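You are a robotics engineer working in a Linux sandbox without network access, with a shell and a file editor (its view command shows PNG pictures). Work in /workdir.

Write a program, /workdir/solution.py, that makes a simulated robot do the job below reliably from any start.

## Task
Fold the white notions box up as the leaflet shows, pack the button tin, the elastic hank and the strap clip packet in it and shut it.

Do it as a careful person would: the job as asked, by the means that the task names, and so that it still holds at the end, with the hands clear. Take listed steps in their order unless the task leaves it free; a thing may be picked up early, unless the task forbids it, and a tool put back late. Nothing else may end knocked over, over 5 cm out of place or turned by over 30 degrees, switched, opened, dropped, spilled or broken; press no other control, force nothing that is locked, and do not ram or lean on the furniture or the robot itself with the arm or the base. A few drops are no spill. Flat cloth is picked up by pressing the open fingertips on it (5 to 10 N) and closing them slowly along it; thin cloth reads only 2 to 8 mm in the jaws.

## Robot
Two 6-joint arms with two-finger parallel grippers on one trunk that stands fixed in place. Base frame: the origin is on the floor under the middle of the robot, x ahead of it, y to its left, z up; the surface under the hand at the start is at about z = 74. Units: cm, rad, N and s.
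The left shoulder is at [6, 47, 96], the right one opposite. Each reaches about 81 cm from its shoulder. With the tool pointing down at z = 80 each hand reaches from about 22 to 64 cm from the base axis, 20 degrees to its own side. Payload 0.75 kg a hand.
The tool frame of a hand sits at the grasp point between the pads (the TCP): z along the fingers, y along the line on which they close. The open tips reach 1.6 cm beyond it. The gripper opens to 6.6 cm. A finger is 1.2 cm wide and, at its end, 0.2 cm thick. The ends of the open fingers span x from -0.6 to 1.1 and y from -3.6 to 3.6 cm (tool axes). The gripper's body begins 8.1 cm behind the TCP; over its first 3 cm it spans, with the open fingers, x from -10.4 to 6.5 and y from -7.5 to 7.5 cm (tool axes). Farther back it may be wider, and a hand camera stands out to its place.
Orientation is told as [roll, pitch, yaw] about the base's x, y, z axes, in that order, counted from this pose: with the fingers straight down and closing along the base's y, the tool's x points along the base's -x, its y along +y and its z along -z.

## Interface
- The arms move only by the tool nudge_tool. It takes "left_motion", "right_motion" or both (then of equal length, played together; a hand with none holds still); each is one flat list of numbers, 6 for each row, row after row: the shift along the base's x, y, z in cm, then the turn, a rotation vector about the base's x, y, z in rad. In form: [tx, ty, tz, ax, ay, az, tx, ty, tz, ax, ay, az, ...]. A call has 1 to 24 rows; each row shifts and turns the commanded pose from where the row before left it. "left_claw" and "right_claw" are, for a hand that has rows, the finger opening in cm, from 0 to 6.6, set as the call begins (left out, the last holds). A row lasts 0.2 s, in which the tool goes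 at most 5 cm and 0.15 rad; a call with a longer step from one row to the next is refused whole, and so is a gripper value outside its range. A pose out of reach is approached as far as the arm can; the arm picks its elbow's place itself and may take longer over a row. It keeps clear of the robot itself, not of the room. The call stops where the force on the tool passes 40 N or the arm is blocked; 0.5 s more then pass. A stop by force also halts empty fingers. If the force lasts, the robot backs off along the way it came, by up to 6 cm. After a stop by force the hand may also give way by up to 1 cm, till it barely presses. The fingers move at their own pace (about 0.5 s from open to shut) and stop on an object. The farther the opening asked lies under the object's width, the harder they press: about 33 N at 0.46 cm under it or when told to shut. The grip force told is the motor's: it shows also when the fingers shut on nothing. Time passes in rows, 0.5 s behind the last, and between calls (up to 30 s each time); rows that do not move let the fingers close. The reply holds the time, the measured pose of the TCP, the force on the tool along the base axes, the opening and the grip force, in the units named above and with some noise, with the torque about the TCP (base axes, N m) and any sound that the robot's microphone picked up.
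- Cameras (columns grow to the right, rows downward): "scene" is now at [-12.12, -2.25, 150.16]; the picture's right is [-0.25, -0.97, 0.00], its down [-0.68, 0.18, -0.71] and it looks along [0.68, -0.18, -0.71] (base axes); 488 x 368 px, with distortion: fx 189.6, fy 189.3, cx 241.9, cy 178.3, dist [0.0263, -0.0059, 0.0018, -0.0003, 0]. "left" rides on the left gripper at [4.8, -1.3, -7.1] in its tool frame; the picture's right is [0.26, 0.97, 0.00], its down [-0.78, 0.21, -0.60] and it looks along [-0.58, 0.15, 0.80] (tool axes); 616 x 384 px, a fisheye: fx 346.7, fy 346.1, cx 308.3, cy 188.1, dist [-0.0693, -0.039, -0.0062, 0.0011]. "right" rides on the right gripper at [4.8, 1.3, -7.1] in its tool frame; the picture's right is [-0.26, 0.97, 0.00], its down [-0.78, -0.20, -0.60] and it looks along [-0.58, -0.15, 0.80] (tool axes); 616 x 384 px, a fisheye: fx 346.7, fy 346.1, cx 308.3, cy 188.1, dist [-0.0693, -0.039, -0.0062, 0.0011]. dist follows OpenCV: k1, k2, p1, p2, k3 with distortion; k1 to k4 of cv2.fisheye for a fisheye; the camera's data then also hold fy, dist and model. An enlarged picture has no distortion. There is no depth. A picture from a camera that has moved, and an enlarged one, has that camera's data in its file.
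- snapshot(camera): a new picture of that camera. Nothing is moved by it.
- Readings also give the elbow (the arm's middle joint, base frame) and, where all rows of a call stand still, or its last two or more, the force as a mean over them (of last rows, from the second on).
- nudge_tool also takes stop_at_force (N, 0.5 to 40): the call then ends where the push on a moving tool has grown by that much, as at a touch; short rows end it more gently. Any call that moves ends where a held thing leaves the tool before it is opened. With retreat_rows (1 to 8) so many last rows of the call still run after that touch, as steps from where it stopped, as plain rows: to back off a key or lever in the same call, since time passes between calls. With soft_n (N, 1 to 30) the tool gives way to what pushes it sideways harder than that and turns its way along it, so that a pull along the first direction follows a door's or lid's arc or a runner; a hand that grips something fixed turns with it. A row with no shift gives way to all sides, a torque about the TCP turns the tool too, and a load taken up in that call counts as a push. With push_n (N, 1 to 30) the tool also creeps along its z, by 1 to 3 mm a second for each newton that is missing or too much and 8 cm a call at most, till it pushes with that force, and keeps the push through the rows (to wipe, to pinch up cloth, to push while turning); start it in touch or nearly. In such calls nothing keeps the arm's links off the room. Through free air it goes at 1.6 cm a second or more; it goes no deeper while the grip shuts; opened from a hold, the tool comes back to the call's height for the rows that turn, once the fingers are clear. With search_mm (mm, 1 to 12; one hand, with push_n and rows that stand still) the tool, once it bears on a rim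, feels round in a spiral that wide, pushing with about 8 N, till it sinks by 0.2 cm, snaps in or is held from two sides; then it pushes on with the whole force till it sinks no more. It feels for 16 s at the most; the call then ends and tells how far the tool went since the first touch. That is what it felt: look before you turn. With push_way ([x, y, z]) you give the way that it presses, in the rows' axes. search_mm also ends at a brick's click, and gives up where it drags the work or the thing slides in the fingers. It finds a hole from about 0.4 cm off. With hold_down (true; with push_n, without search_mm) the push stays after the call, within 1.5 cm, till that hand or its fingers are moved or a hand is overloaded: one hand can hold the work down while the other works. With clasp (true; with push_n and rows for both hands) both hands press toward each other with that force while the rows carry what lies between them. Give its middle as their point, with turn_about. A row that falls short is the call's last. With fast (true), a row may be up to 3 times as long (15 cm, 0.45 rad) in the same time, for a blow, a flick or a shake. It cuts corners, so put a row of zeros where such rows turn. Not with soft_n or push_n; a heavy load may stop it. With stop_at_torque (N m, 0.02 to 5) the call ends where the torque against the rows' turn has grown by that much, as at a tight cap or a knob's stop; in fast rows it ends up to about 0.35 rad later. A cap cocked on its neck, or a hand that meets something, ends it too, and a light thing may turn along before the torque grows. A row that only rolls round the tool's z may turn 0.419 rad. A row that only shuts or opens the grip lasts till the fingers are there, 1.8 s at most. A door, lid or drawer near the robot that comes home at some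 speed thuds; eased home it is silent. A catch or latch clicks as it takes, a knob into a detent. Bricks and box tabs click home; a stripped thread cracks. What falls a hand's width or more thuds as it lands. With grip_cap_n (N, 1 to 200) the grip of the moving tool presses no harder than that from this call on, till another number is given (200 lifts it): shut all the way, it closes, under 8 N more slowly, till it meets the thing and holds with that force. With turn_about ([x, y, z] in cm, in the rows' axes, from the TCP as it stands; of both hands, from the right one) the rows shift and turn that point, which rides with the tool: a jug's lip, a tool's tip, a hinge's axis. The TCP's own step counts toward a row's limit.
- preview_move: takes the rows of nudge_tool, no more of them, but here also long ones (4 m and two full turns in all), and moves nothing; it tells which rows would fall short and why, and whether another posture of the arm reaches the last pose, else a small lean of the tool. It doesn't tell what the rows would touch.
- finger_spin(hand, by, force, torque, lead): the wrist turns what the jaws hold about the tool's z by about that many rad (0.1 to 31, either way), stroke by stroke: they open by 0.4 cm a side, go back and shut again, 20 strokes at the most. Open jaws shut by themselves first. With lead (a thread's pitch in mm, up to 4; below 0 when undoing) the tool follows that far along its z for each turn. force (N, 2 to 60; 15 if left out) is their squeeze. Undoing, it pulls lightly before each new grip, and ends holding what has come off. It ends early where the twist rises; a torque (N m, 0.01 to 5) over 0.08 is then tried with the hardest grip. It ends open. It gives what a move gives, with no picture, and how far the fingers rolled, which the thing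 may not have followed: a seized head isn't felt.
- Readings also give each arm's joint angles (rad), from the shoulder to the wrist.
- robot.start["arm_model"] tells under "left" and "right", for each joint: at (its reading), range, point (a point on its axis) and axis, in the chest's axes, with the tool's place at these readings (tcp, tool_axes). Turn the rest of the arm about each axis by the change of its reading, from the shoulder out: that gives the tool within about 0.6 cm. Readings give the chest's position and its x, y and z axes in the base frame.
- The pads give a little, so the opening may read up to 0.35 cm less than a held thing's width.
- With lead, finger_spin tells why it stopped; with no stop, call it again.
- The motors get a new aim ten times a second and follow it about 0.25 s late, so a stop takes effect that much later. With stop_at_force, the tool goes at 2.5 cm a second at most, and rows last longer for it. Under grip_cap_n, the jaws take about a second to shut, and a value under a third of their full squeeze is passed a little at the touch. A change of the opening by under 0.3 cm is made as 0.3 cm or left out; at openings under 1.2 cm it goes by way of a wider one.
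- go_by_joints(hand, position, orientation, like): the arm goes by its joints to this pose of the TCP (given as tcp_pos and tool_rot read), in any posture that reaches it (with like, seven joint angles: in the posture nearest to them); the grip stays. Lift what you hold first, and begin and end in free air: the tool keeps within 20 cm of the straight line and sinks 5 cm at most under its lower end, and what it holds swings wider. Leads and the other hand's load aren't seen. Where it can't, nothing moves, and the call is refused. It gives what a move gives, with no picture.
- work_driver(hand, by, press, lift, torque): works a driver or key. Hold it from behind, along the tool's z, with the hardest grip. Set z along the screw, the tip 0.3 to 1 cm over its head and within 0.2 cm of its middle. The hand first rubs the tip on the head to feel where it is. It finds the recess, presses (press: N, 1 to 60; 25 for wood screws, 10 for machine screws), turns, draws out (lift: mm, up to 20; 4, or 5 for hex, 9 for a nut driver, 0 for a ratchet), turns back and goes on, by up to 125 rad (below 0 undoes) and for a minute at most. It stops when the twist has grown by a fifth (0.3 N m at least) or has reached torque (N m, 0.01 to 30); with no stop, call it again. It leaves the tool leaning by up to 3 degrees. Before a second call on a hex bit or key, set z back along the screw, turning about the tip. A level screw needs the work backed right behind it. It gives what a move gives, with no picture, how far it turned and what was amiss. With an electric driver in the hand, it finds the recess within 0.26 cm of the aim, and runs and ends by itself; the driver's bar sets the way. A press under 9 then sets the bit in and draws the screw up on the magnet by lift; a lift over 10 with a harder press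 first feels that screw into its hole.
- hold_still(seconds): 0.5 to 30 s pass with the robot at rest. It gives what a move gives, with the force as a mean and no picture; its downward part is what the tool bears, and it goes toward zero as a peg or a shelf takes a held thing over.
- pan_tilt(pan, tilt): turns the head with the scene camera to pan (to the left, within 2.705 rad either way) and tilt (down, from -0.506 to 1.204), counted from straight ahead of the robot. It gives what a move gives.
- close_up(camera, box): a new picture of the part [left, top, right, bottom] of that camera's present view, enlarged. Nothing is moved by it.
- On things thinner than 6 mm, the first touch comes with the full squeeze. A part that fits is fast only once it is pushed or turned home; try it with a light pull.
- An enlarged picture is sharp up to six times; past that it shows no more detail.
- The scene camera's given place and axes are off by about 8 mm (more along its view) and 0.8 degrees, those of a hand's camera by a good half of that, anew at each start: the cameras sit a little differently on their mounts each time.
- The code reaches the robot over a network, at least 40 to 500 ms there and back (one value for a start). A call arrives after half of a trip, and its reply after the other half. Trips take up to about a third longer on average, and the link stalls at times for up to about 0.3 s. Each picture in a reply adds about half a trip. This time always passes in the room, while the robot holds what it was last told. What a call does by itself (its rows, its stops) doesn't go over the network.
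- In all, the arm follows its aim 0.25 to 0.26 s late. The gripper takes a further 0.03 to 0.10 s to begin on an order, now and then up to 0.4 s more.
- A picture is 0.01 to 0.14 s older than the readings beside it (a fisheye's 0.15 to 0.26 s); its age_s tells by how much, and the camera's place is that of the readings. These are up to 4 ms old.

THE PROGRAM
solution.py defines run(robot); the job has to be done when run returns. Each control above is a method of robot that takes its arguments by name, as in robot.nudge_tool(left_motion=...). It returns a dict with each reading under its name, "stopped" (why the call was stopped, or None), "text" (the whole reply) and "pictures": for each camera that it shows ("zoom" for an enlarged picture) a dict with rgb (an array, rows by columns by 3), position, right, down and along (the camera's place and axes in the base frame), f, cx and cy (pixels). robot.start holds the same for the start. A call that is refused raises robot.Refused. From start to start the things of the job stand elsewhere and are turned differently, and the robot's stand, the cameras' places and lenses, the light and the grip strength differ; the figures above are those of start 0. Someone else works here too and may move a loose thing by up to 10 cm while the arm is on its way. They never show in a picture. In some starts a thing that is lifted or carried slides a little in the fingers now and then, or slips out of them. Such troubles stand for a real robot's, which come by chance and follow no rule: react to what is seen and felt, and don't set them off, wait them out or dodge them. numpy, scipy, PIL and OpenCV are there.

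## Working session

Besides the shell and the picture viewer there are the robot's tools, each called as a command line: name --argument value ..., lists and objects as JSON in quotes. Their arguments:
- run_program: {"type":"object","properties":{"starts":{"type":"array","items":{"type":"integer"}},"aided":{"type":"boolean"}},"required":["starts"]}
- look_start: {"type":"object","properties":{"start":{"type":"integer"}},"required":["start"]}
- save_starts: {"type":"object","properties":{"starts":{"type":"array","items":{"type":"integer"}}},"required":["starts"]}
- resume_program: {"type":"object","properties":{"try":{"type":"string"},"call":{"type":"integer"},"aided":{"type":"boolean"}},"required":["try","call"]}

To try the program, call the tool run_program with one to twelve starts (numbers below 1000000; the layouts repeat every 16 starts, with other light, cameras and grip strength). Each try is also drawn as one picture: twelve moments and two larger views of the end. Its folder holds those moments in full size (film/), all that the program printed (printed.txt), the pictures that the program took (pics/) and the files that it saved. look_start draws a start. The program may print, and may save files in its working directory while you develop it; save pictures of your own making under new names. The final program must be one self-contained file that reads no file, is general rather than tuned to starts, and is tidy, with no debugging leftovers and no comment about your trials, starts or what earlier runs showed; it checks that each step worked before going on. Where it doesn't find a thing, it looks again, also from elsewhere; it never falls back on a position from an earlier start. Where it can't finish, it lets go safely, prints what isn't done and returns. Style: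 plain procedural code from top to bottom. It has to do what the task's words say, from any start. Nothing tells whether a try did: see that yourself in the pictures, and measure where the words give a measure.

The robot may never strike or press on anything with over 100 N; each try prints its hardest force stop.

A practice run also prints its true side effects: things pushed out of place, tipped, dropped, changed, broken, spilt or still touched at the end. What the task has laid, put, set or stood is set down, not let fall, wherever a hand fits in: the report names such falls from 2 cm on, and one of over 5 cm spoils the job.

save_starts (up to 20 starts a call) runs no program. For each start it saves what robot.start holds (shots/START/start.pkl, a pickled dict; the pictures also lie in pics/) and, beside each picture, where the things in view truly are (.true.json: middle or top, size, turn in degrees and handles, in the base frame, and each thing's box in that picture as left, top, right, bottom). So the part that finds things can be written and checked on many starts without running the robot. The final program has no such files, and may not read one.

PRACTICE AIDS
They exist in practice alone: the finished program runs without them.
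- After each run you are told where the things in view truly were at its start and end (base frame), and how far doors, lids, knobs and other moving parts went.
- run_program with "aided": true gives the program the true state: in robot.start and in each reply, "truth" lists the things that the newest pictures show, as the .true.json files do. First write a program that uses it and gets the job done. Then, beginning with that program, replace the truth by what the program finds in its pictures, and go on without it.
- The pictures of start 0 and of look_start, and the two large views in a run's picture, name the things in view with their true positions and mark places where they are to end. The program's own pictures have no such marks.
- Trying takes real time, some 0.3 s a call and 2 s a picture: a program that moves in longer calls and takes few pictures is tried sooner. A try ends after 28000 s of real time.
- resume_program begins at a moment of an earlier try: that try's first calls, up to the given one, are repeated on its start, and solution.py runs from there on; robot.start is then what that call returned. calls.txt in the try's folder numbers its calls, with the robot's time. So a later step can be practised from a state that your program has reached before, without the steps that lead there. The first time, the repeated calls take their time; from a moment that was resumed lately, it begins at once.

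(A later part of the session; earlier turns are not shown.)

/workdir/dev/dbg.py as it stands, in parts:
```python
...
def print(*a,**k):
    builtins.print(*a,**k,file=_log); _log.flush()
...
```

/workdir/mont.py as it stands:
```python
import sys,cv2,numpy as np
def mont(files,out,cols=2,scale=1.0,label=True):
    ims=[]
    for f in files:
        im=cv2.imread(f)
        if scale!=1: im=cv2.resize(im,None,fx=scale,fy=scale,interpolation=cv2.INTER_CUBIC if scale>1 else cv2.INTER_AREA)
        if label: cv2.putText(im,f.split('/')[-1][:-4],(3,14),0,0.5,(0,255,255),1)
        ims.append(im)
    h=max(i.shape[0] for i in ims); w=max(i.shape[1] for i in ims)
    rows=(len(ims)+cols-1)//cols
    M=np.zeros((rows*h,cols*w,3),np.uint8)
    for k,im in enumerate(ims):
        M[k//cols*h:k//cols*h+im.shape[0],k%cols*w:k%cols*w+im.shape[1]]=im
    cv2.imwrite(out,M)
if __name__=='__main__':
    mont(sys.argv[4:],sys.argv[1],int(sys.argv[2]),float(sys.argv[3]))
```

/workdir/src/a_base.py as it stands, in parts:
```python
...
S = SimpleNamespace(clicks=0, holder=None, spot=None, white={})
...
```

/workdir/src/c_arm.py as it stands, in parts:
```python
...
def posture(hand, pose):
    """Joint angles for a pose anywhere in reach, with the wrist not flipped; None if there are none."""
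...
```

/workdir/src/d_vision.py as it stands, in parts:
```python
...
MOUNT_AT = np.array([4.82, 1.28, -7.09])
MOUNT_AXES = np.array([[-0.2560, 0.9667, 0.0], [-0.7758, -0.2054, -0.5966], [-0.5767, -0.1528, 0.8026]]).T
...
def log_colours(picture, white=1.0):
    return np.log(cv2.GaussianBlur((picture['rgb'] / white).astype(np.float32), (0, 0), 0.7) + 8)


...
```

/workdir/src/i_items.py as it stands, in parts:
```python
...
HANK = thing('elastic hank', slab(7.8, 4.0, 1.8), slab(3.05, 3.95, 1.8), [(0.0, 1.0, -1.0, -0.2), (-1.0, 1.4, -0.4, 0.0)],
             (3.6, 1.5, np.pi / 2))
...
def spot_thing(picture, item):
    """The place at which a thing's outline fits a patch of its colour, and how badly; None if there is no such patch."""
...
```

```bash
cd /workdir; cat src/i_items.py src/j_lid.py src/k_run.py
```

```text
# ---------------------------------------------------------------- seeing the three things

COMPASS = np.array([ray(angle) for angle in range(0, 360, 15)])
TOPS = np.array([(x, y, TABLE + 1.0) for x in np.arange(18.0, 68.0) for y in np.arange(-62.0, 62.0)])


def slab(length, width, height):
    return np.array(block((-length / 2, 0, length / 2), (-width / 2, width / 2), (0, height)))


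def thing(name, body, patch, tint, spot):
    """A thing to pack: its shape, that of its coloured part, tests of log colours for that, and its spot in the box."""
    return SimpleNamespace(name=name, body=body, patch=patch, tint=np.array(tint), spot=spot,
                           width=np.ptp(body[:, 1]), round=len(body) > 12, place=None)


DRUM = np.array([(*2.5 * way, z) for way in COMPASS for z in (0.0, 2.1)])
TIN = thing('button tin', DRUM, DRUM, [(1.0, -1.7, 0.7, -0.16)], (-3.0, 2.9, 0.0))
HANK = thing('elastic hank', slab(7.8, 4.0, 1.8), slab(3.05, 3.95, 1.8), [(0.0, 1.0, -1.0, -0.2), (-1.0, 1.4, -0.4, 0.0)],
             (3.6, 1.5, np.pi / 2))
PACKET = thing('strap clip packet', slab(6.2, 4.2, 2.0), slab(6.2, 4.2, 2.0), [(-1.0, 0.0, 1.0, -0.45)], (-2.7, -3.6, 0.0))
THINGS = (TIN, HANK, PACKET)


def level_at(point):
    """The height of what a thing lies on there: the table, or the card that lies on it."""
    spot = in_box([*point[:2], TABLE])[None, :2]
    lying = [name for name in NAMES if all(abs(fold(n)) < 15 for n in ancestors(name))]
    return TABLE + 2 * HALF * any(inside(spot, PANELS[name][3])[0] for name in lying)


def laid(points, place, level=None):
    """Points of a thing that lies at this place (x, y and the direction of its length)."""
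    return points @ turn(UP * place[2]).T + [*place[:2], level_at(place) if level is None else level]


def dark_ends(cam, light, place):
    """Whether the hank's black ends show on both sides of its band."""
    points = laid(np.array(block((-2.8, -1.2, 1.2, 2.8), (-1.0, 0.0, 1.0), (1.8,))), place)
    ends = np.median(map_coordinates(light, project(cam, points).T[::-1], order=1, mode='nearest').reshape(4, 3), axis=1)
    return min(ends[1], ends[2]) - max(ends[0], ends[3]) > 0.45


def spot_thing(picture, item):
    """The place at which a thing's outline fits a patch of its colour, and how badly; None if there is no such patch."""
    source = picture['source']
    cam = camera_of(picture, S.x, S.arm[source].slack if source in HANDS else 0.0)[0]
    logs = log_colours(picture, S.white[source])
    mask = (logs @ item.tint[:, :3].T + item.tint[:, 3] > 0).all(2).astype(np.uint8)
    mask = cv2.morphologyEx(mask, cv2.MORPH_CLOSE, np.ones((5, 5), np.uint8))
    tops = TOPS[in_view(cam, TOPS, 0)]
    pixels, best = project(cam, tops), None
    for contour in cv2.findContours(mask, cv2.RETR_EXTERNAL, cv2.CHAIN_APPROX_SIMPLE)[0] if len(tops) else []:
        reach = (contour[:, 0] @ COMPASS.T).max(0) + 0.5
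        away = np.linalg.norm(pixels - (reach @ COMPASS) * 2 / len(COMPASS), axis=1)
        start = tops[away.argmin()]
        scale, level = cam['f'] / np.linalg.norm(start - cam['position']), level_at(start)
        if away.min() > 1.5 * scale or not 2.0 < 2 * reach.mean() / scale < 10.0:
            continue

        def miss(place):
            return ((project(cam, laid(item.patch, place, level)) @ COMPASS.T).max(0) - reach) / scale

        for yaw in [0.0] if item.round else np.radians([0, 45, 90, 135]):
            fit = least_squares(miss, [*start[:2], yaw], loss='soft_l1', f_scale=0.1, max_nfev=25)
            badness = np.abs(fit.fun).mean()
            if badness < (best[1] if best else 0.6) and (item is not HANK or dark_ends(cam, logs[..., 1], fit.x)):
                best = fit.x, badness
    return best


def see_thing(picture, item, within=np.inf):
    """Take a thing's place from a picture; tells whether the picture shows it, this near to its last place."""
    found = spot_thing(picture, item)
    if found is None or found[1] > 0.25:
        return False
    place = found[0]
    if item.place is not None:
        if np.linalg.norm((place - item.place)[:2]) > within:
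            return False
        place[2] = item.place[2] + (0.0 if item.round else wrap(2 * (place[2] - item.place[2])) / 2)
    item.place = place
    return True


def find_thing(item):
    """Search the table for a thing with the head camera, and if need be with the hands' cameras."""
    side = -1 if item is PACKET else 1
    near = [] if item.place is None else [(*item.place[:2], 18)]
    for x, y, half_width in near + [(42, 34 * side, 26), (40, 0, 26), (42, -34 * side, 26)]:
        if see_thing(take_close(np.array([x, y, TABLE]), half_width), item):
            return
    for hand in HANDS[::side]:
        for x, y in ((28, 36), (26, 50), (28, 14), (36, 26)):
            go(hand, (np.array([x, y * SIGN[hand], 98.0]), tool_axes(-UP, [0, 1, 0])), OPEN)
            if see_thing(take(hand), item):
                return park(hand)
        park(hand)
    raise Trouble(f'the {item.name} is not to be seen')


# ---------------------------------------------------------------- moving the three things

def grip_pose(place, pitch, lift=0.0):
    """The pose with the fingertips astride a thing at this place, or so high over the table."""
    R = turn(UP * place[2]) @ tool_axes([np.sin(pitch), 0, -np.cos(pitch)], [0, 1, 0])
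    return tip_pose(np.r_[place[:2], (TABLE + lift if lift else level_at(place)) + 0.6], R)


def view_pose(place, pitch, height):
    p, R = grip_pose(place, pitch, height)
    return p + 0.35 * height * R[:, 0], R


def carry_poses(start, goal, pitch, lift):
    """The poses of a carry, which is as high as the lift only where the walls are, and of setting down."""
    places = np.linspace(start, goal, int(np.linalg.norm((goal - start)[:2]) / 2) + 2)
    away = [np.abs(in_box([*place[:2], 0])[:2]).max() for place in places]
    heights = np.interp(away, [13.5, 16.0], [lift, min(lift, 4.6)])
    return [grip_pose(place, pitch, height) for place, height in zip(places, heights)] + [grip_pose(goal, pitch)]


def plan_carry(item, goal, lift):
    """Choose a hand, its turn round the thing, the goal's turn and a pitch of the fingers that the arm manages well."""
    plans = []
    for hand in HANDS:
        for yaw in item.place[2] + np.arange(0, 2 * np.pi, np.pi / (4 if item.round else 1)):
            for swing in wrap(goal[2] - yaw + np.arange(0, 2 * np.pi, np.pi / (2 if item.round else 1))):
                for pitch in (0.0, 0.2, -0.2, 0.35, -0.35) if abs(swing) < (0.8 if item.round else 2.8) else ():
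                    start, end = np.r_[item.place[:2], yaw], np.r_[goal[:2], yaw + swing]
                    way = [grip_pose(place, pitch, lift) for place in np.linspace(start, end, 4)]
                    margin = ease(hand, [view_pose(start, pitch, 10), grip_pose(start, pitch), *way, view_pose(end, pitch, 10)])
                    if margin > 0.03:
                        plans.append((margin - 0.4 * abs(pitch) - 0.02 * abs(swing), hand, yaw, yaw + swing, pitch))
    if not plans:
        raise Trouble(f'the {item.name} lies out of reach')
    return max(plans)[1:]


def come_over(hand, item, pitch):
    """Bring the open hand down over a thing in stages; tells whether the thing was seen to stay in its place."""
    for height, within in ((10.0, 3.0), (5.0, 0.7)):
        before = item.place.copy()
        go(hand, view_pose(before, pitch, height), OPEN, height)
        if not see_thing(take(hand), item):
            park(hand)
            find_thing(item)
            return False
        if np.linalg.norm((item.place - before) * [1, 1, 5]) > within:
            return False
    return True


def holds(hand, item):
    return abs(opening(hand) - item.width) < 0.7


def carry(item, goal, lift):
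    """One try at taking a thing to a goal, at this height over the table. The hand ends looking at where it left it."""
    hand, item.place[2], end_yaw, pitch = plan_carry(item, goal, lift)
    print('plan', item.name, hand, item.place, end_yaw, pitch)
    if not come_over(hand, item, pitch):
        return
    goal, pose = np.r_[goal[:2], end_yaw], grip_pose(item.place, pitch)
    glide(hand, [raised(pose, 2.5)], 1.5, min(OPEN, item.width + 2.0))
    in_free_air(hand)
    settle(hand, raised(pose, 2.5))
    if not glide(hand, [pose], 0.8):
        glide(hand, [pose] * 7, 1.0, 0.0, grip_cap_n=30)
    show(hand, 'gripped')
    if holds(hand, item):
        *over, down = carry_poses(item.place, goal, pitch, lift)
        stopped = glide(hand, over, 2.0, loaded=True)
        in_free_air(hand)
        show(hand, 'over')
        item.place[:2] = tip_now(hand)[:2]
        if not stopped and holds(hand, item):
            settle(hand, over[-1])
            glide(hand, [raised(down, 1.0)], 1.0, loaded=True) or glide(hand, [down] * 2, 0.4, loaded=True)
            show(hand, 'down')
            item.place = goal
    glide(hand, [pose_now(hand)] * 4, 1.0, min(OPEN, item.width + 0.8))
    rise(hand, 7.0)
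    go(hand, view_pose(item.place, pitch, 10.0), OPEN, 10.0)
    picture = take(hand)
    seen = {other.name: see_thing(picture, other, np.inf if other is item else 4.0) for other in THINGS}
    titems()
    park(hand)
    if not seen[item.name]:
        find_thing(item)


def room_beside(shapes):
    """For each cell of the grid, how far it is from the nearest of these outlines."""
    return GRID * cv2.distanceTransform(1 - cover(shapes, 1e4 * UP, TABLE), cv2.DIST_L2, 5)


def room_at(room, points):
    return room[tuple(np.clip(np.round((points[:, :2] - GRID_CORNER) / GRID).astype(int), 0, np.array(GRID_SHAPE) - 1).T)]


def clear_the_way(goal):
    """Set aside what lies where the box slides to the goal, or where the fingers work at its edges there."""
    for item in THINGS:
        for _ in range(4):
            on_way = room_beside([shape for place in np.linspace(S.x[PLACE], goal, 8) for shape in box_outlines(place)])
            room = np.minimum(on_way + 1.5, room_beside(box_outlines(goal)))
            if is_packed(item) or room_at(room, laid(item.body, item.place)).min() > 2.7:
                break
            room = np.minimum(room, room_beside([laid(other.body, other.place) for other in THINGS if other is not item]))
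            spots = TOPS[(TOPS[:, 0] > 31) & (TOPS[:, 0] < 48), :2]
            shortfall = [4.0 - room_at(room, laid(item.body, np.r_[spot, item.place[2]], TABLE)).min() for spot in spots]
            cost = np.linalg.norm(spots - item.place[:2], axis=1) + 30 * np.maximum(0, shortfall)
            park(*HANDS)
            carry(item, np.r_[spots[cost.argmin()], item.place[2]], 3.2)


def spot_in_box(item):
    return np.r_[at_box([*item.spot[:2], 0])[:2], S.x[2] + item.spot[2]]


def is_packed(item):
    """Whether a thing lies near its spot and clear of where the wings and the flap come down."""
    points = in_box(laid(item.body, item.place))[:, :2]
    return np.abs(points).max() < 6.7 and np.linalg.norm(points.mean(0) - item.spot[:2]) < 1.0


def pack_things():
    for item in THINGS:
        find_thing(item)
    for _ in range(14):
        outside = [item for item in THINGS if not is_packed(item)]
        if not outside:
            return
        see_box()
        carry(outside[0], spot_in_box(outside[0]), 5.8)
    raise Trouble(f'the {outside[0].name} is not in the box')


# ---------------------------------------------------------------- the lid

LID_END = -29.28
TUCK_WIDTH = 4.6


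def fold_wings_and_flap():
    """The wings are to slide in freely; the flap is left springy, as its press on the front wall keeps the lid shut."""
    hold_down('left', (0, -16.5), lean=0.85)
    crease(crease_job('right', 'near wing', (-7.7, -24), 3.45, (1, 0)), 91, 155)
    crease(crease_job('right', 'far wing', (7.7, -24), 3.45, (1, 0)), 91, 150)
    park('right')
    hold_down('left', (0, -14), lean=0.85)
    crease(crease_job('right', 'flap', (0, LID_END), 3.32, (0, 1)), 58, 112)
    park('right')
    let_up()


def lid_angles(steep):
    """How the two creases share the lid's turn from the table; the back wall's gives way first."""
    wall = min(90.0, max(0.6 * steep, steep - 8))
    return {'back wall': wall, 'lid': steep - wall}


def tilted(lean):
    """Tool axes with the fingers leaning by this many degrees from straight down towards the front wall."""
    return box_axes() @ tool_axes([0, np.sin(np.radians(lean)), -np.cos(np.radians(lean))], [0, 1, 0])


def wing_pose(angles):
    """The pose with the near wing between the fingertips."""
    lean = np.radians(np.interp(sum(angles.values()), [0, 80], [-5, 25]))
    R = box_axes() @ tool_axes([0, -np.sin(lean), -np.cos(lean)], [1, 0, 0])
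    return tip_pose(on_panel('near wing', [-9.5, -19.5, 0], angles), R)


def raise_back_wall(goal):
    """Lift the lid by a wing, near its crease, so that the back wall is what folds."""
    start = {name: fold(name) for name in ('back wall', 'lid')}
    pose = wing_pose(start)
    go('right', raised(pose, 3.0), 3.0)
    settle('right', raised(pose, 3.0), 0.25)
    glide('right', [pose], 1.0)
    glide('right', [pose] * 6, 1.0, 0.0, grip_cap_n=8)
    show('right', 'pinched'); peek((0, -8, 7), 26)
    way = [(wing_pose(lid_angles(steep)), min(steep / 8, 2.6) * box_axes() @ np.r_[0, ray(90 - steep)])
           for steep in np.linspace(sum(start.values()), goal, 24)]
    stopped = follow('right', way)
    show('right', 'up'); peek((0, -8, 7), 26)
    if not stopped:
        note(S.robot.hold_still(seconds=12))
        glide('right', [wing_pose({'back wall': steep, 'lid': 0}) for steep in np.linspace(goal, 0.5 * goal, 12)], 2.0, push=0)
    show('right', 'down'); peek((0, -8, 7), 26)
    glide('right', [pose_aimed('right')] * 3, 1.0, 3.0, 0)
    shift('right', box_axes() @ [0, 3, 6], 2.0)
    in_free_air('right')


def push_pose(angles, gap=0.2, back=0.0):
    """The pose with the shut fingertips on the lid's outer face."""
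    steep = sum(angles.values())
    from_end = np.interp(steep, [50, 110, 135, 155], [4.0, 8.5, 8.5, 8.0]) - back
    return tip_pose(on_panel('lid', [0, LID_END + from_end, -HALF - gap], angles), tilted(np.interp(steep, [34, 85], [82, 45])))


def swing_lid(goal):
    """Get the right fingertips under the lid and push it over, until the wings are inside the side walls."""
    start = {name: fold(name) for name in ('back wall', 'lid')}
    go('right', push_pose(start, 1.5, 6.5), 0.0, 22.0)
    glide('right', [push_pose(start, 1.2)], 1.5)
    show('right', 'under'); peek((0, -8, 7), 26)
    way = [(push_pose(lid_angles(steep)), 2.5 * box_axes() @ np.r_[0, ray(90 - steep)])
           for steep in np.linspace(sum(start.values()), goal, 48)]
    for k in range(0, 48, 12):
        stopped = follow('right', way[k:k + 12])
        show('right', 'swing'); peek((0, -4, 7), 26)
    return stopped


def tuck_pose(steep, from_end, tilt=24.0, width=TUCK_WIDTH):
    """The pose with one fingertip on the lid and the other, by the jaws' tilt against the lid, before the flap."""
    R = tilted(180 - steep - tilt)
    return on_panel('lid', [0, LID_END + from_end, -HALF], lid_angles(steep)) - R @ (TIP - [0, width / 2, 0]), R


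def back_pose(gap):
    """The pose with the back of the shut fingers against the top of the back wall."""
    return tip_pose(at_box([0, -9.3 - gap, 2.2]), tilted(14))


def tuck_flap(steep):
    """The left hand takes the lid over and pushes the flap in against the right, which backs the box; then down."""
    forward = box_axes() @ [0, 1, 0]
    go('left', raised(tuck_pose(steep, 2.0), 2.0), TUCK_WIDTH, 16.0)
    settle('left', raised(tuck_pose(steep, 2.0), 2.0), 0.25)
    glide('left', [tuck_pose(steep, 2.0), tuck_pose(steep + 3, 2.0)], 0.7, push=-2 * UP)
    show('left', 'on lid'); peek((0, 0, 5), 20)
    shift('right', 2 * UP - 4 * forward, 1.5, push=0)
    glide('right', [raised(back_pose(3.5), 6.0), back_pose(2.0)], 2.0)
    in_free_air('right')
    glide('left', [tuck_pose(163, 2.2)], 0.5)
    glide('right', [back_pose(0.0)], 0.5)
    show('right', 'backed'); peek((0, 0, 5), 20)
    way = line_path('left', [tuck_pose(163, 4.7)] * 3, 0.25)
    press = np.interp(np.linspace(0, 1, len(way)), [0.4, 0.85], [0, 9])[:, None] * forward
    drive({'left': way, 'right': line_path('right', [back_pose(0.0)], 1.0)}, pushes={'left': -press - 3 * UP, 'right': press})
    show('left', 'tucked'); show('right', 'tucked'); peek((0, 0, 5), 20)
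    glide('left', [tuck_pose(172.5, 4.7)] * 2, 0.3)
    show('left', 'down'); peek((0, 0, 5), 20)
    for width, tilt, force in ((5.3, 20, 5), (6.0, 17, 0), (OPEN, 13, 0)):
        drive({'left': line_path('left', [tuck_pose(172.5, 4.7, tilt, width)] * 2, 1.0),
               'right': line_path('right', [back_pose(0.0)], 1.0)},
              {'left': width}, {'left': -force * forward - 3 * UP, 'right': force * forward})
        show('left', 'open'); peek((0, 0, 5), 20)
    shift('right', 2 * UP - 5 * forward, 1.5)
    glide('left', [tuck_pose(180, 4.7, -8, OPEN)], 0.4)
    glide('left', [tuck_pose(180, 4.7, -8, OPEN)] * 6, push=-12 * UP)
    show('left', 'flush'); peek((0, 0, 5), 20)
    glide('left', [pose_aimed('left')] * 3, push=0)


def see_lid(*guesses):
    """See how the back wall and the lid stand, near one of the guesses; gives the lid's turn from the table."""
    for half_width in (26, 18, 34):
        loosen(0.5, 2.0)
        if study(take_close(at_box([0, -6, 6]), half_width), [dict(zip(('back wall', 'lid'), guess)) for guess in guesses]):
            return fold('back wall') + fold('lid')
    raise Trouble('the lid is not to be seen')


def shut_lid():
    park(*HANDS)
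    for _ in range(6):
        steep = see_lid((0, 0), (35, 0), (60, 58), (75, 65), (88, 82), (88, 92))
        if steep > 175:
            return
        if steep < 25:
            hold_down('left', FREE_SPOT)
            raise_back_wall(85)
            rise('right', 22.0)
            if see_lid((35, 0), (0, 0), (50, 0)) < 25:
                continue
        hold_down('left', (0, 8.45), 4.7, 1.0)
        swing_lid(153)
        S.holder = None
        glide('left', [pose_aimed('left')] * 3, push=0)
        shift('left', box_axes() @ [0, 6, 4], 1.5)
        in_free_air('left')
        if abs(see_lid((90, 62), (60, 58)) - 153) < 12:
            tuck_flap(153)
        park(*HANDS)
    raise Trouble('the lid does not stay shut')


# ---------------------------------------------------------------- the job

STEPS = (('fold the side walls up', fold_sides), ('turn the ears in', fold_ears),
         ('set the side walls upright', set_sides_upright), ('fold and lock the front wall', fold_front),
         ('fold the wings and the flap', fold_wings_and_flap), ('pack the three things', pack_things),
         ('shut the lid', shut_lid))


def let_go():
    """Take all pressure off the box and get both hands clear of it."""
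    S.holder = None
    for hand in HANDS:
        glide(hand, [pose_now(hand)] * 3, 1.0, push=0)
        glide(hand, [pose_now(hand)] * 3, 1.0, min(OPEN, opening(hand) + 1.0))
    park(*HANDS)


def work_at(step):
    """Do a step. Where it fails, let go, find the box anew, bring it back to its place and go on from what is seen."""
    for _ in range(2):
        try:
            return step()
        except Trouble as trouble:
            print('Again:', trouble)
            let_go()
            loosen(0.5, 3.0)
            if find_box() and step is not shut_lid:
                slide_box()
    step()


def run(robot):
    S.robot = robot
    note(robot.start)
    reset_belief()
    S.arm = {hand: load_arm(hand) for hand in HANDS}
    for hand in HANDS:
        start_from_here(hand)
    left = list(STEPS)
    try:
        get_ready()
        slide_box()
        while left:
            work_at(left[0][1])
            left.pop(0)
    except (Trouble, robot.Refused) as trouble:
        print(f'Stopped, as {trouble}. Not done: {", ".join(name for name, _ in left)}.')
        let_go()
```

```bash
cd /workdir; cat dev/dbg.py dev/full.py dev/tail.py sum.py last.sh ed.py
```

```text
import pickle, time, builtins, traceback
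_log=open('log.txt','w')
def print(*a,**k):
    builtins.print(*a,**k,file=_log); _log.flush()
np.set_printoptions(precision=2, suppress=True, linewidth=200)
TN={'far side':'left side','near side':'right side','far front ear':'left front ear','near front ear':'right front ear','far back ear':'left back ear','near back ear':'right back ear','far wing':'left lid wing','near wing':'right lid wing','flap':'lid flap'}
D=SimpleNamespace(truth={},fresh=set(),n=0,calls=0)
_note=note
def note(r):
    D.calls+=1
    if r.get('truth') and r.get('pictures'):
        D.fresh=set()
        for t in r['truth']:
            n=t['name'].replace('white notions box','B'); D.truth[n]=t; D.fresh.add(n)
    if r.get('stopped'): print('   STOP',r['stopped'][:100],'@',' '.join(f'{f.name}:{f.lineno}' for f in traceback.extract_stack()[-7:-2] if f.name not in ('drive','glide','follow','play','f','work_at','run')))
    for l in r.get('text','').split('\n'):
        if l and not l.startswith(('stops so far','left_','right_','time_s','chest','head','left joints','right joints')) and l!='taken' and 'times; it has' not in l and not r.get('stopped'): print('   TEXT',l[:200])
    return _note(r)
def tfold(n):
    t=D.truth.get('B '+TN.get(n,n)); return t['now'] if t else 0.0
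def tplace():
    t=D.truth['B']; return np.array([t['centre'][0],t['centre'][1],wrap(np.radians(t['yaw']-180))])
def ab(n): return ''.join(w[0] for w in n.split()).upper() if ' ' in n else n
AB={n:ab(n) for n in NAMES}; AB['far wing']='fwing'; AB['near wing']='nwing'
def tstr(): return ' '.join(f"{AB[n]}={tfold(n):.0f}{'' if 'B '+TN.get(n,n) in D.fresh else '?'}" for n in NAMES[1:] if abs(tfold(n))>1.5)
def angles(tag=''):
    if 'B' not in D.truth: return
    t=D.truth['B']
    print(f'[{D.calls-1}]',tag,tstr(),'| box',t['centre'][:2],round(np.degrees(tplace()[2])),t['tilt'] or '')
def use_truth(doubt=1.0):
    for n in NAMES[1:]:
        if abs(tfold(n))>1 or abs(fold(n))>1: expect(n,tfold(n),doubt if 'B '+TN.get(n,n) in D.fresh else 6)
def show(h,tag='',pt=TIP):
    p,R=pose_now(h); a=pose_aimed(h)
    print(f"[{D.calls-1}] {tag} {h} tip",in_box(p+R@pt),'off',(p+R@pt-a[0]-a[1]@pt)@box_axes(),'F',np.array(S.reading[h+'_force']).round(0),'w',opening(h))
def overlay(fit,name=None):
    im=fit.picture['rgb'][:,:,::-1].copy()
    if fit.count:
        for u,g in zip(fit.at,fit.good): cv2.circle(im,tuple(u.round().astype(int)),1,(0,0,255) if g else (255,128,0),-1)
    D.n+=1; cv2.imwrite(f'ov_{D.calls-1:03d}_{name or fit.picture["source"]}.jpg',im)
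def report(fit,tag=''):
    overlay(fit)
    if fit.count: print(f'[{D.calls-1}] fit',tag,fit.picture['source'],f'share {fit.share:.2f} n {fit.count} sur {fit.surprise:.1f} place',fit.x[:2],f'{np.degrees(fit.x[2]):.1f}',' '.join(f"{AB[n]}={np.degrees(fit.x[FOLDS][k]):.0f}" for k,n in enumerate(NAMES) if abs(fit.x[FOLDS][k])>.03 and (D.only is None or AB[n] in D.only)))
    else: print('fit failed',tag)
def peek(pt=(0,0,2),half=14,tag=''):
    p=take_close(at_box(pt),half); angles(tag); return p
def dlook(h,reach=12,tag=''):
    p=take(h); use_truth(); f=fit_box(p,S.x,reach); report(f,tag)
    if f.share>.5: accept(f)
    return f
def setup(robot):
    S.robot=robot; note(robot.start); reset_belief(); S.arm={h:load_arm(h) for h in HANDS}
    for h in HANDS: start_from_here(h)
def save_state(name='state'):
    S.things=[None if t.place is None else t.place.copy() for t in THINGS]
    pickle.dump((S.x,S.cov,S.arm,{k:v for k,v in S.__dict__.items() if k not in('robot','reading','x','cov','arm')},D.truth,D.calls),open(f'{name}.pkl','wb'))
def load_state(robot,path):
    S.robot=robot; S.x,S.cov,S.arm,rest,D.truth,D.calls=pickle.load(open(path,'rb')); S.__dict__.update(rest); D.calls-=1; note(robot.start)
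    if not hasattr(S,'holder'): S.holder=None
    if not S.white: S.white={k:np.exp([v[0],0,v[1]]) for k,v in pickle.load(open('/workdir/tmp/white.pkl','rb'))[path.rsplit('/',1)[0]].items()}
    for t,p in zip(THINGS,getattr(S,'things',[None]*3)): t.place=p
    for a in S.arm.values():
        if not hasattr(a,'push'): a.push,a.bend=np.zeros(3),np.zeros(6)
def dcalib(robot):
    setup(robot)
    travel({h:(np.array([28,36*s,100.]),tool_axes([0,0,-1],[0,1,0])) for h,s in (('left',1),('right',-1))})
    note(robot.pan_tilt(pan=0.0,tilt=0.9)); take('scene')
    S.x[PLACE]=tplace()
    f=fit_box(take_close(at_box([0,-7,0]),32),S.x,30); report(f); accept(f)
    for h,s in (('left',1),('right',-1)):
        for k,(pt,fi,cl) in enumerate((([-3,4*s-3,10],[.2,-.35*s,-1],[s,.6,0]),([-6,6*s-4,8],[.05,-.1*s,-1],[0,1,0]),([0,4*s-4,8],[.3,-.5*s,-1],[s,-.4,0]))):
            travel({h:box_pose(pt,fi,cl)})
            p=take(h)
            if k==0: S.arm[h].mount=find_mount(h,p); print(S.arm[h].mount[0])
            f=fit_box(p,S.x,40); report(f); accept(f)
        travel({h:box_pose([-6,22*s,18],[0,0,-1],[s,.6,0])})
        print(h,np.degrees(S.x[OFFSET[h]]))

_accept=accept
def accept(fit):
    _accept(fit); report(fit)
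    if 'B' in D.truth:
        angles(' true')
_best_fit=best_fit
def best_fit(picture,names=({},),tries=14):
    t=time.process_time(); x=(S.x.copy(),S.cov.copy()); f=_best_fit(picture,names,tries)
    ok=f.count and all(shows(f,n) for n in names[0])
    if f.share<.78 or not ok:
        print(f'[{D.calls-1}] POOR FIT {picture["source"]} share {f.share:.2f} n {f.count} shows {ok} t {time.process_time()-t:.1f}'); overlay(f,'poor')
    pickle.dump((picture,x,S.arm,names,{n:tfold(n) for n in NAMES[1:]},D.truth.get('B')),open(f'fit_{D.calls-1:03d}.pkl','wb'))
    return f
D.peek=False
def trace(job,tag,pk=False):
    h=job.hand; o='right' if h=='left' else 'left'; point,out=section(job); w=opening(h)
    v=tip_now(h,finger_corner(job,w)*[1,-1,1])-point
    print(f'[{D.calls-1}]',tag,'tip',finger_place(job),f'in ({v@out:.2f},{v[2]:.2f}) w {w} g {S.reading[h+"_grasp_force"]}','F',np.array(S.reading[h+'_force']).round(0),'H',np.array(S.reading[o+'_force']).round(0))
    if pk or D.peek: take_close(section(job)[0],16); angles()
D.only=None
_tstr=tstr
def tstr(): return ' '.join(w for w in _tstr().split() if D.only is None or w.split('=')[0] in D.only)
D.P=12
RESUME=None
VERBOSE=False
def _quiet():
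    global trace,show,peek
    if not VERBOSE:
        trace=lambda *a,**k: None
        show=lambda *a,**k: None
        peek=lambda *a,**k: None
def titems():
    for it in THINGS:
        t=D.truth.get(it.name)
        if t and 'B' in D.truth: print('   true',it.name,(np.array(t['centre'][:2])-tplace()[:2])@turn(UP*tplace()[2])[:2,:2],t['yaw'],t['centre'][2],t.get('tilt'),'believed',None if it.place is None else in_box([*it.place[:2],0])[:2])
def _wrap(name,fn):
    def f(*a,**k):
        save_state(name+"_%d"%(D.calls-1)); print(f'=== {name} at call {D.calls-1} t {S.reading["time_s"]:.0f}')
        r=fn(*a,**k)
        if name in('pack_things','slide_box'): titems()
        return r
    return f
STEPS=tuple((n,_wrap(f.__name__,f)) for n,f in STEPS)
slide_box=_wrap('slide_box',slide_box)
_full=run
def run(robot):
    global STEPS
    _quiet()
    if RESUME is None:
        _full(robot)
    else:
        load_state(robot,f'/workdir/runs/{RESUME[0]}/{RESUME[1]}.pkl')
        names=['slide_box','fold_sides','fold_ears','set_sides_upright','fold_front','fold_wings_and_flap','pack_things','shut_lid']
        first=RESUME[2] if len(RESUME)>2 else RESUME[1].rsplit('_',1)[0]
        k=names.index(first)
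        if k==0: slide_box()
        for n,f in STEPS[max(0,k-1):names.index(UNTIL)]: work_at(f)
    print(f'=== end at call {D.calls-1} t {S.reading["time_s"]:.0f}')
    take_close(at_box([0,0,3]),16); angles('END'); titems()
_run=run
def run(robot):
    try: _run(robot)
    except Exception: print(traceback.format_exc()[-900:])
import sys,glob,re,os
n=int(sys.argv[1]) if len(sys.argv)>1 else 1
for d in sorted(glob.glob('/workdir/runs/*'),key=lambda s:(int(os.path.basename(s).split('_')[0]),int(s.split('start')[1])))[-n:]:
    p=d+'/log.txt'
    if not os.path.exists(p): p=d+'/printed.txt'
    L=open(p).read().split('\n')
    out=[];stops=[];poor=0;last=''
    for l in L:
        m=re.match(r'=== (\w+) at call (\d+) t (\d+)',l)
        if m: out.append(f"{m[1].replace('fold_','').replace('_upright','').replace('_and_flap','').replace('_things','')}@{m[2]}"); last=m[3]
        elif 'STOP' in l:
            m=re.search(r'([\d.]+) N',l); out.append('!'+(m[1] if m else l.split('STOP')[1].strip()[:22].replace(' ','_')))
        elif 'POOR' in l: poor+=1
        elif l.startswith(('Again','Stopped')): out.append('<<'+l[:90]+'>>')
        elif l.startswith('plan'): out.append('c'+l.split()[1][0]+l.split()[3 if l.split()[1]!='strap' else 4][0])
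        elif 'TEXT' in l and 'heard' in l: out.append('{'+l.split('heard')[1].strip(': ')[:24]+'}')
        elif 'Error' in l or 'Refused' in l: out.append('ERR '+l[:200])
    end=[l for l in L if ' END ' in l]
    print(os.path.basename(d),f't={last} poor={poor}',' '.join(out)); 
    if end: print('    ',re.sub(r'\s+',' ',end[-1])[:200])
#!/bin/bash
cd /workdir; cat $(ls -d runs/*|tail -1)/log.txt | awk '/^\[[0-9]+\]  .*\| box/ {sub(/^\[[0-9]+\] */,""); printf " >> %s", $0; next} {printf "\n%s", $0}' | sed 's/  */ /g; s/\[ /[/g; s/ \]/]/g; s/\. / /g; s/\.\]/]/g' | cut -c1-${1:-200}; echo
def sub(path, old, new, count=1):
    path='/workdir/'+path
    s=open(path).read()
    assert old in s, (path, old)
    open(path,'w').write(s.replace(old,new,count))
def between(path, start, end, new):
    path='/workdir/'+path
    s=open(path).read()
    a=s.index(start); b=s.index(end,a+1) if end else len(s)
    open(path,'w').write(s[:a]+new+s[b:])
```

```bash
cd /workdir; awk '/=== pack_things/,/=== shut_lid/' runs/087_start17/log.txt | cut -c1-190 | grep -v '^\[[0-9]*\]  true ' | head -90
```

```text
=== pack_things at call 593 t 1087
[597] POOR FIT scene share 0.77 n 362 shows True t 1.6
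[599] POOR FIT scene share 0.78 n 368 shows True t 1.4
[599] fit  scene share 0.78 n 368 sur 1.1 place [38.6   3.94] -3.0 FS=88 NS=93 FFE=82 NFE=80 FBE=85 NBE=84 FW=94 WT=85 IW=98 fwing=104 nwing=100 flap=77
[599] POOR FIT scene share 0.76 n 360 shows True t 1.5
[599] fit  scene share 0.77 n 362 sur 1.1 place [38.61  3.93] -3.0 FS=88 NS=92 FFE=82 NFE=80 FBE=85 NBE=84 FW=94 WT=85 IW=98 fwing=104 nwing=100 flap=77
plan button tin left [32.23 27.44  6.39] 6.231375293361765 0.0
   true button tin [-3.2   2.89] -90.0 75.3 0 believed [-2.92  2.89]
   true elastic hank [ 2.39 26.1 ] -106.0 74.9 0 believed [ 2.36 25.93]
   true strap clip packet [  1.65 -50.07] -84.0 75.0 0 believed [  1.66 -49.81]
[619] POOR FIT scene share 0.76 n 361 shows True t 1.6
[621] POOR FIT scene share 0.76 n 359 shows True t 1.7
[621] fit  scene share 0.76 n 359 sur 0.4 place [38.6   3.92] -3.0 FS=88 NS=93 FFE=82 NFE=80 FBE=85 NBE=84 FW=94 WT=85 IW=98 fwing=103 nwing=100 flap=77
[621] POOR FIT scene share 0.76 n 362 shows True t 1.7
[621] fit  scene share 0.76 n 362 sur 0.4 place [38.61  3.92] -3.0 FS=88 NS=93 FFE=82 NFE=80 FBE=85 NBE=84 FW=94 WT=85 IW=98 fwing=103 nwing=101 flap=77
plan elastic hank left [42.3  29.71  4.44] 4.660269265650476 0.2
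[630] POOR FIT scene share 0.76 n 361 shows True t 1.6
[632] POOR FIT scene share 0.75 n 357 shows True t 1.6
[632] fit  scene share 0.75 n 357 sur 0.3 place [38.6   3.92] -3.0 FS=88 NS=93 FFE=82 NFE=80 FBE=85 NBE=84 FW=94 WT=85 IW=98 fwing=103 nwing=101 flap=77
[632] POOR FIT scene share 0.76 n 361 shows True t 1.8
[632] fit  scene share 0.76 n 361 sur 0.1 place [38.61  3.92] -3.0 FS=88 NS=93 FFE=82 NFE=80 FBE=85 NBE=84 FW=94 WT=86 IW=98 fwing=103 nwing=101 flap=77
plan elastic hank left [42.3  29.74  4.45] 4.6603703737836994 0.2
[641] POOR FIT scene share 0.76 n 361 shows True t 1.6
[643] POOR FIT scene share 0.75 n 355 shows True t 1.7
[643] fit  scene share 0.75 n 355 sur 0.3 place [38.6   3.92] -3.0 FS=88 NS=93 FFE=82 NFE=80 FBE=85 NBE=84 FW=94 WT=86 IW=98 fwing=103 nwing=101 flap=77
[643] POOR FIT scene share 0.76 n 360 shows True t 1.6
[643] fit  scene share 0.76 n 361 sur 0.1 place [38.61  3.92] -3.0 FS=88 NS=93 FFE=82 NFE=80 FBE=85 NBE=84 FW=94 WT=86 IW=98 fwing=103 nwing=101 flap=77
plan elastic hank left [42.27 29.71  4.44] 4.6605072401831045 0.2
[652] POOR FIT scene share 0.75 n 359 shows True t 1.7
[654] POOR FIT scene share 0.75 n 359 shows True t 1.5
[654] fit  scene share 0.75 n 359 sur 0.3 place [38.59  3.91] -3.0 FS=88 NS=93 FFE=82 NFE=80 FBE=85 NBE=84 FW=94 WT=86 IW=98 fwing=103 nwing=101 flap=77
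[654] POOR FIT scene share 0.75 n 356 shows True t 1.7
[654] fit  scene share 0.75 n 359 sur 0.1 place [38.61  3.92] -3.0 FS=88 NS=93 FFE=82 NFE=80 FBE=85 NBE=84 FW=94 WT=86 IW=98 fwing=103 nwing=100 flap=77
plan elastic hank left [42.3  29.73  4.45] 4.660577912951941 0.2
[663] POOR FIT scene share 0.76 n 361 shows True t 1.7
[665] POOR FIT scene share 0.74 n 356 shows True t 1.6
[665] fit  scene share 0.74 n 356 sur 0.3 place [38.59  3.91] -3.0 FS=88 NS=93 FFE=82 NFE=80 FBE=85 NBE=84 FW=94 WT=86 IW=98 fwing=103 nwing=101 flap=77
[665] POOR FIT scene share 0.76 n 360 shows True t 1.6
[665] fit  scene share 0.76 n 361 sur 0.1 place [38.61  3.91] -3.0 FS=88 NS=93 FFE=82 NFE=80 FBE=85 NBE=84 FW=94 WT=86 IW=98 fwing=103 nwing=101 flap=77
plan elastic hank left [42.27 29.72  4.44] 4.660545904080244 0.2
   true button tin [-3.21  2.99] -90.0 75.3 0 believed [-3.08  2.8 ]
   true elastic hank [3.43 2.02] -91.0 75.2 0 believed [3.64 1.74]
   true strap clip packet [  1.55 -49.98] -84.0 75.0 0 believed [  1.66 -49.8 ]
[688] POOR FIT scene share 0.76 n 363 shows True t 1.5
[690] POOR FIT scene share 0.75 n 358 shows True t 1.6
[690] fit  scene share 0.75 n 358 sur 0.3 place [38.65  3.83] -3.1 FS=88 NS=93 FFE=82 NFE=80 FBE=85 NBE=84 FW=94 WT=86 IW=98 fwing=103 nwing=100 flap=77
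[690] POOR FIT scene share 0.76 n 362 shows True t 1.6
[690] fit  scene share 0.76 n 363 sur 0.2 place [38.66  3.85] -3.1 FS=88 NS=93 FFE=82 NFE=80 FBE=85 NBE=84 FW=94 WT=86 IW=98 fwing=103 nwing=100 flap=77
plan strap clip packet right [ 37.69 -45.9    1.66] 3.0882932623147457 -0.2
   true button tin [-3.21  2.99] -90.0 75.3 0 believed [-3.09  3.11]
   true elastic hank [3.43 2.02] -91.0 75.2 0 believed [3.74 2.35]
   true strap clip packet [-2.47 -3.69] -3.0 75.3 0 believed [-2.25 -3.57]
   true button tin [-3.21  2.99] -90.0 75.3 0 believed [-3.09  3.11]
   true elastic hank [3.43 2.02] -91.0 75.2 0 believed [3.74 2.35]
   true strap clip packet [-2.47 -3.69] -3.0 75.3 0 believed [-2.25 -3.57]
=== shut_lid at call 708 t 1258
```

```bash
cd /workdir; python3 - <<'E'
import glob,re
for d in sorted(glob.glob('runs/087_*')):
    L=open(d+'/log.txt').read()
    print(d, len(re.findall('POOR',L)), re.findall(r'plan (\w+)',L))
E
ls runs | tail -30 | tr '\n' ' '
```

```text
runs/087_start13 16 ['button', 'elastic', 'button', 'elastic', 'strap']
runs/087_start15 19 ['button', 'elastic', 'strap']
runs/087_start16 12 ['button', 'elastic', 'strap']
runs/087_start17 84 ['button', 'elastic', 'button', 'elastic', 'elastic', 'elastic', 'elastic', 'elastic', 'strap']
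runs/087_start19 34 ['strap', 'button', 'elastic', 'strap']
runs/087_start20 17 ['strap', 'strap', 'button', 'elastic', 'strap']
runs/087_start22 11 ['button', 'button', 'elastic', 'strap']
runs/087_start24 0 []
runs/087_start25 31 ['button', 'elastic', 'button', 'elastic', 'strap', 'elastic']
runs/087_start26 16 ['strap', 'button', 'elastic', 'strap', 'strap']
runs/087_start30 7 ['strap', 'button', 'elastic', 'strap']
runs/087_start5 17 ['elastic', 'button', 'elastic', 'strap']
076_start7 076_start8 076_start9 077_start5 078_start5 079_start5 080_start5 081_start5 082_start5 083_start5 084_start5 085_start5 086_start5 087_start13 087_start15 087_start16 087_start17 087_start19 087_start20 087_start22 087_start24 087_start25 087_start26 087_start30 087_start5 088_start24 089_start16 090_start16 091_start16 092_start16 
```

```bash
cd /workdir; sed -n 620,668p runs/087_start17/calls.txt | cut -c1-120; ls runs/087_start17/pics | sed -n '150,175p' | tr '\n' ' '
```

```text
620 1119.4 s snapshot
621 1119.6 s close_up
622 1127.4 s nudge_tool
623 1128.2 s nudge_tool
624 1128.2 s snapshot
625 1129.3 s nudge_tool
626 1129.3 s snapshot
627 1130.4 s nudge_tool
628 1134.6 s nudge_tool
629 1134.7 s close_up
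630 1134.8 s close_up
631 1136.5 s snapshot
632 1136.7 s close_up
633 1144.6 s nudge_tool
634 1145.4 s nudge_tool
635 1145.4 s snapshot
636 1146.5 s nudge_tool
637 1146.6 s snapshot
638 1147.6 s nudge_tool
639 1151.8 s nudge_tool
640 1151.9 s close_up
641 1152.0 s close_up
642 1153.7 s snapshot
643 1153.9 s close_up
644 1161.5 s nudge_tool
645 1162.3 s nudge_tool
646 1162.4 s snapshot
647 1163.4 s nudge_tool
648 1163.5 s snapshot
649 1164.5 s nudge_tool
650 1168.8 s nudge_tool
651 1168.9 s close_up
652 1169.0 s close_up
653 1170.8 s snapshot
654 1171.0 s close_up
655 1178.5 s nudge_tool
656 1179.2 s nudge_tool
657 1179.3 s snapshot
658 1180.3 s nudge_tool
659 1180.4 s snapshot
660 1181.6 s nudge_tool
661 1185.8 s nudge_tool
662 1185.8 s close_up
663 1186.0 s close_up
664 1187.7 s snapshot
665 1187.9 s close_up
666 1195.4 s nudge_tool
667 1196.2 s nudge_tool
668 1196.3 s snapshot
407_zoom.png 409_right.json 409_right.png 410_scene.json 410_scene.png 411_zoom.json 411_zoom.png 418_scene.json 418_scene.png 419_zoom.json 419_zoom.png 421_zoom.json 421_zoom.png 422_scene.json 422_scene.png 423_zoom.json 423_zoom.png 425_zoom.json 425_zoom.png 426_scene.json 426_scene.png 427_zoom.json 427_zoom.png 432_zoom.json 432_zoom.png 433_scene.json 
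```

```bash
cd /workdir; ls runs/087_start17/pics | grep left.png | tail -22 | tr '\n' ' '; ls runs/087_start17/ | head -30 | tr '\n' ' '; ls runs/087_start17/pics | wc -l; cat dev/lib.py
```

```text
219_left.png 270_left.png 279_left.png 284_left.png 294_left.png 298_left.png 306_left.png 319_left.png 652_left.png 654_left.png 668_left.png 675_left.png 677_left.png 686_left.png 688_left.png 697_left.png 699_left.png 708_left.png 710_left.png 719_left.png 721_left.png 737_left.png calls.txt film film.png fit_004.pkl fit_007.pkl fit_009.pkl fit_011.pkl fit_013.pkl fit_018.pkl fit_020.pkl fit_022.pkl fit_024.pkl fit_070.pkl fit_072.pkl fit_077.pkl fit_079.pkl fit_084.pkl fit_095.pkl fit_106.pkl fit_114.pkl fit_122.pkl fit_124.pkl fit_128.pkl fit_138.pkl fit_147.pkl fit_156.pkl fit_160.pkl fit_171.pkl fit_174.pkl fit_184.pkl 386
import glob,pickle,sys
_src=''.join(open(f).read() for f in sorted(glob.glob('/workdir/src/*.py')))
exec(_src)
np.set_printoptions(precision=2,suppress=True,linewidth=200)
```

```bash
cd /workdir; python3 mont.py tmp/m.png 2 1.0 runs/087_start17/pics/{675,677,719,721}_left.png
```

```text
(no output)
```

View /workdir/tmp/m.png

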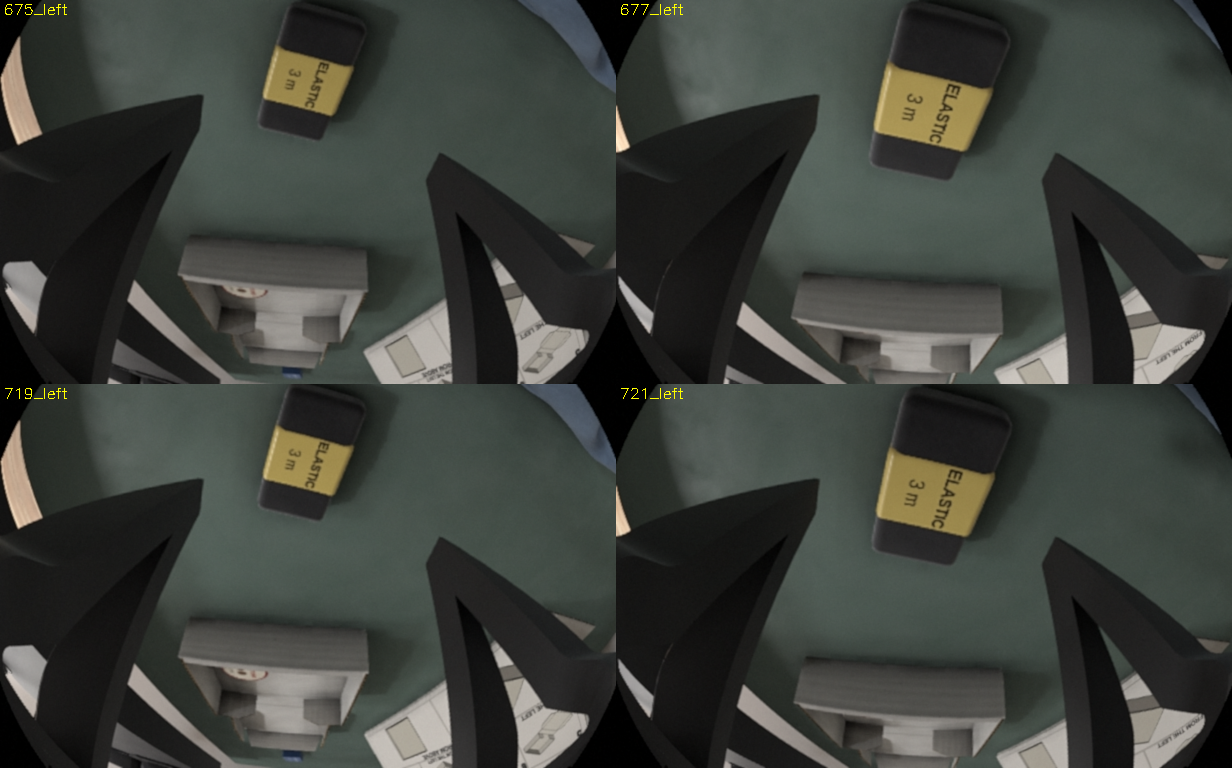

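```bash
cd /workdir; ls runs/087_start17/*.pkl | grep -v fit_ | tr '\n' ' '; cat runs/087_start17/pics/677_left.json | head -c 900; cat > tmp/t.py <<'E'
exec(open('/workdir/dev/lib.py').read())
import json
from PIL import Image
d='/workdir/runs/087_start17/'
S.x,S.cov,S.arm,rest,truth,calls=pickle.load(open(glob.glob(d+'pack_things_*.pkl')[0],'rb')); S.__dict__.update(rest)
print(S.white, S.arm['left'].mount[0], S.arm['left'].slack)
def pic(n,hand):
    j=json.load(open(d+f'pics/{n}_{hand}.json')); p={k:(np.array(v) if isinstance(v,list) else v) for k,v in j.items()}
    p['rgb']=np.array(Image.open(d+f'pics/{n}_{hand}.png').convert('RGB')); p['source']=hand
    flip = np.diag([1.0, 1.0 if hand == 'right' else -1.0, 1.0])
    axes = flip @ MOUNT_AXES @ np.diag([flip[1, 1], 1.0, 1.0])
    R=np.column_stack([p['right'],p['down'],p['along']])@np.linalg.inv(axes)
    R=Rotation.from_matrix(R).as_matrix()
    p['joints']=posture(hand,(p['position']-R@(flip@MOUNT_AT),R)); p['width']=6.6
    return p
for n in (675,677,688,699,710,721):
    p=pic(n,'left')
    print(n,spot_thing(p,HANK))
    logs=log_colours(p,S.white['left']); mask=(logs @ HANK.tint[:, :3].T + HANK.tint[:, 3] > 0).all(2).astype(np.uint8)
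    cv2.imwrite(f'tmp/mask{n}.png',mask*255)
E
python3 tmp/t.py; python3 mont.py tmp/m.png 2 1.0 tmp/mask677.png tmp/mask721.png
```

```text
runs/087_start17/fold_ears_156.pkl runs/087_start17/fold_front_253.pkl runs/087_start17/fold_sides_87.pkl runs/087_start17/fold_wings_and_flap_294.pkl runs/087_start17/fold_wings_and_flap_391.pkl runs/087_start17/fold_wings_and_flap_481.pkl runs/087_start17/pack_things_593.pkl runs/087_start17/set_sides_upright_219.pkl runs/087_start17/shut_lid_708.pkl runs/087_start17/slide_box_29.pkl runs/087_start17/slide_box_373.pkl runs/087_start17/slide_box_456.pkl {"position": [43.24, 38.49, 87.03], "right": [0.9981, 0.0159, -0.0592], "down": [0.0555, -0.6447, 0.7624], "along": [-0.026, -0.7642, -0.6444], "f": 346.7, "cx": 308.3, "cy": 188.1, "fy": 346.1, "dist": [-0.0693, -0.039, -0.0062, 0.0011], "model": "fisheye", "age_s": 0.17}{'scene': array([1.01, 1.  , 1.01]), 'left': array([1.02, 1.  , 0.96]), 'right': array([1.01, 1.  , 0.96])} [ 4.37 -1.53 -6.34] [-0. -0. -0.  0. -0. -0.]
675 (array([42.31, 29.84,  1.26]), np.float64(0.13876190410771239))
677 (array([42.27, 29.83,  2.58]), np.float64(0.30360107296014244))
688 (array([42.25, 29.82,  2.57]), np.float64(0.3066743155588041))
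699 (array([42.28, 29.82,  2.56]), np.float64(0.3085069226380579))
710 (array([42.28, 29.82,  2.58]), np.float64(0.3020434271806715))
721 (array([42.26, 29.84,  1.26]), np.float64(0.18168883124190607))
```

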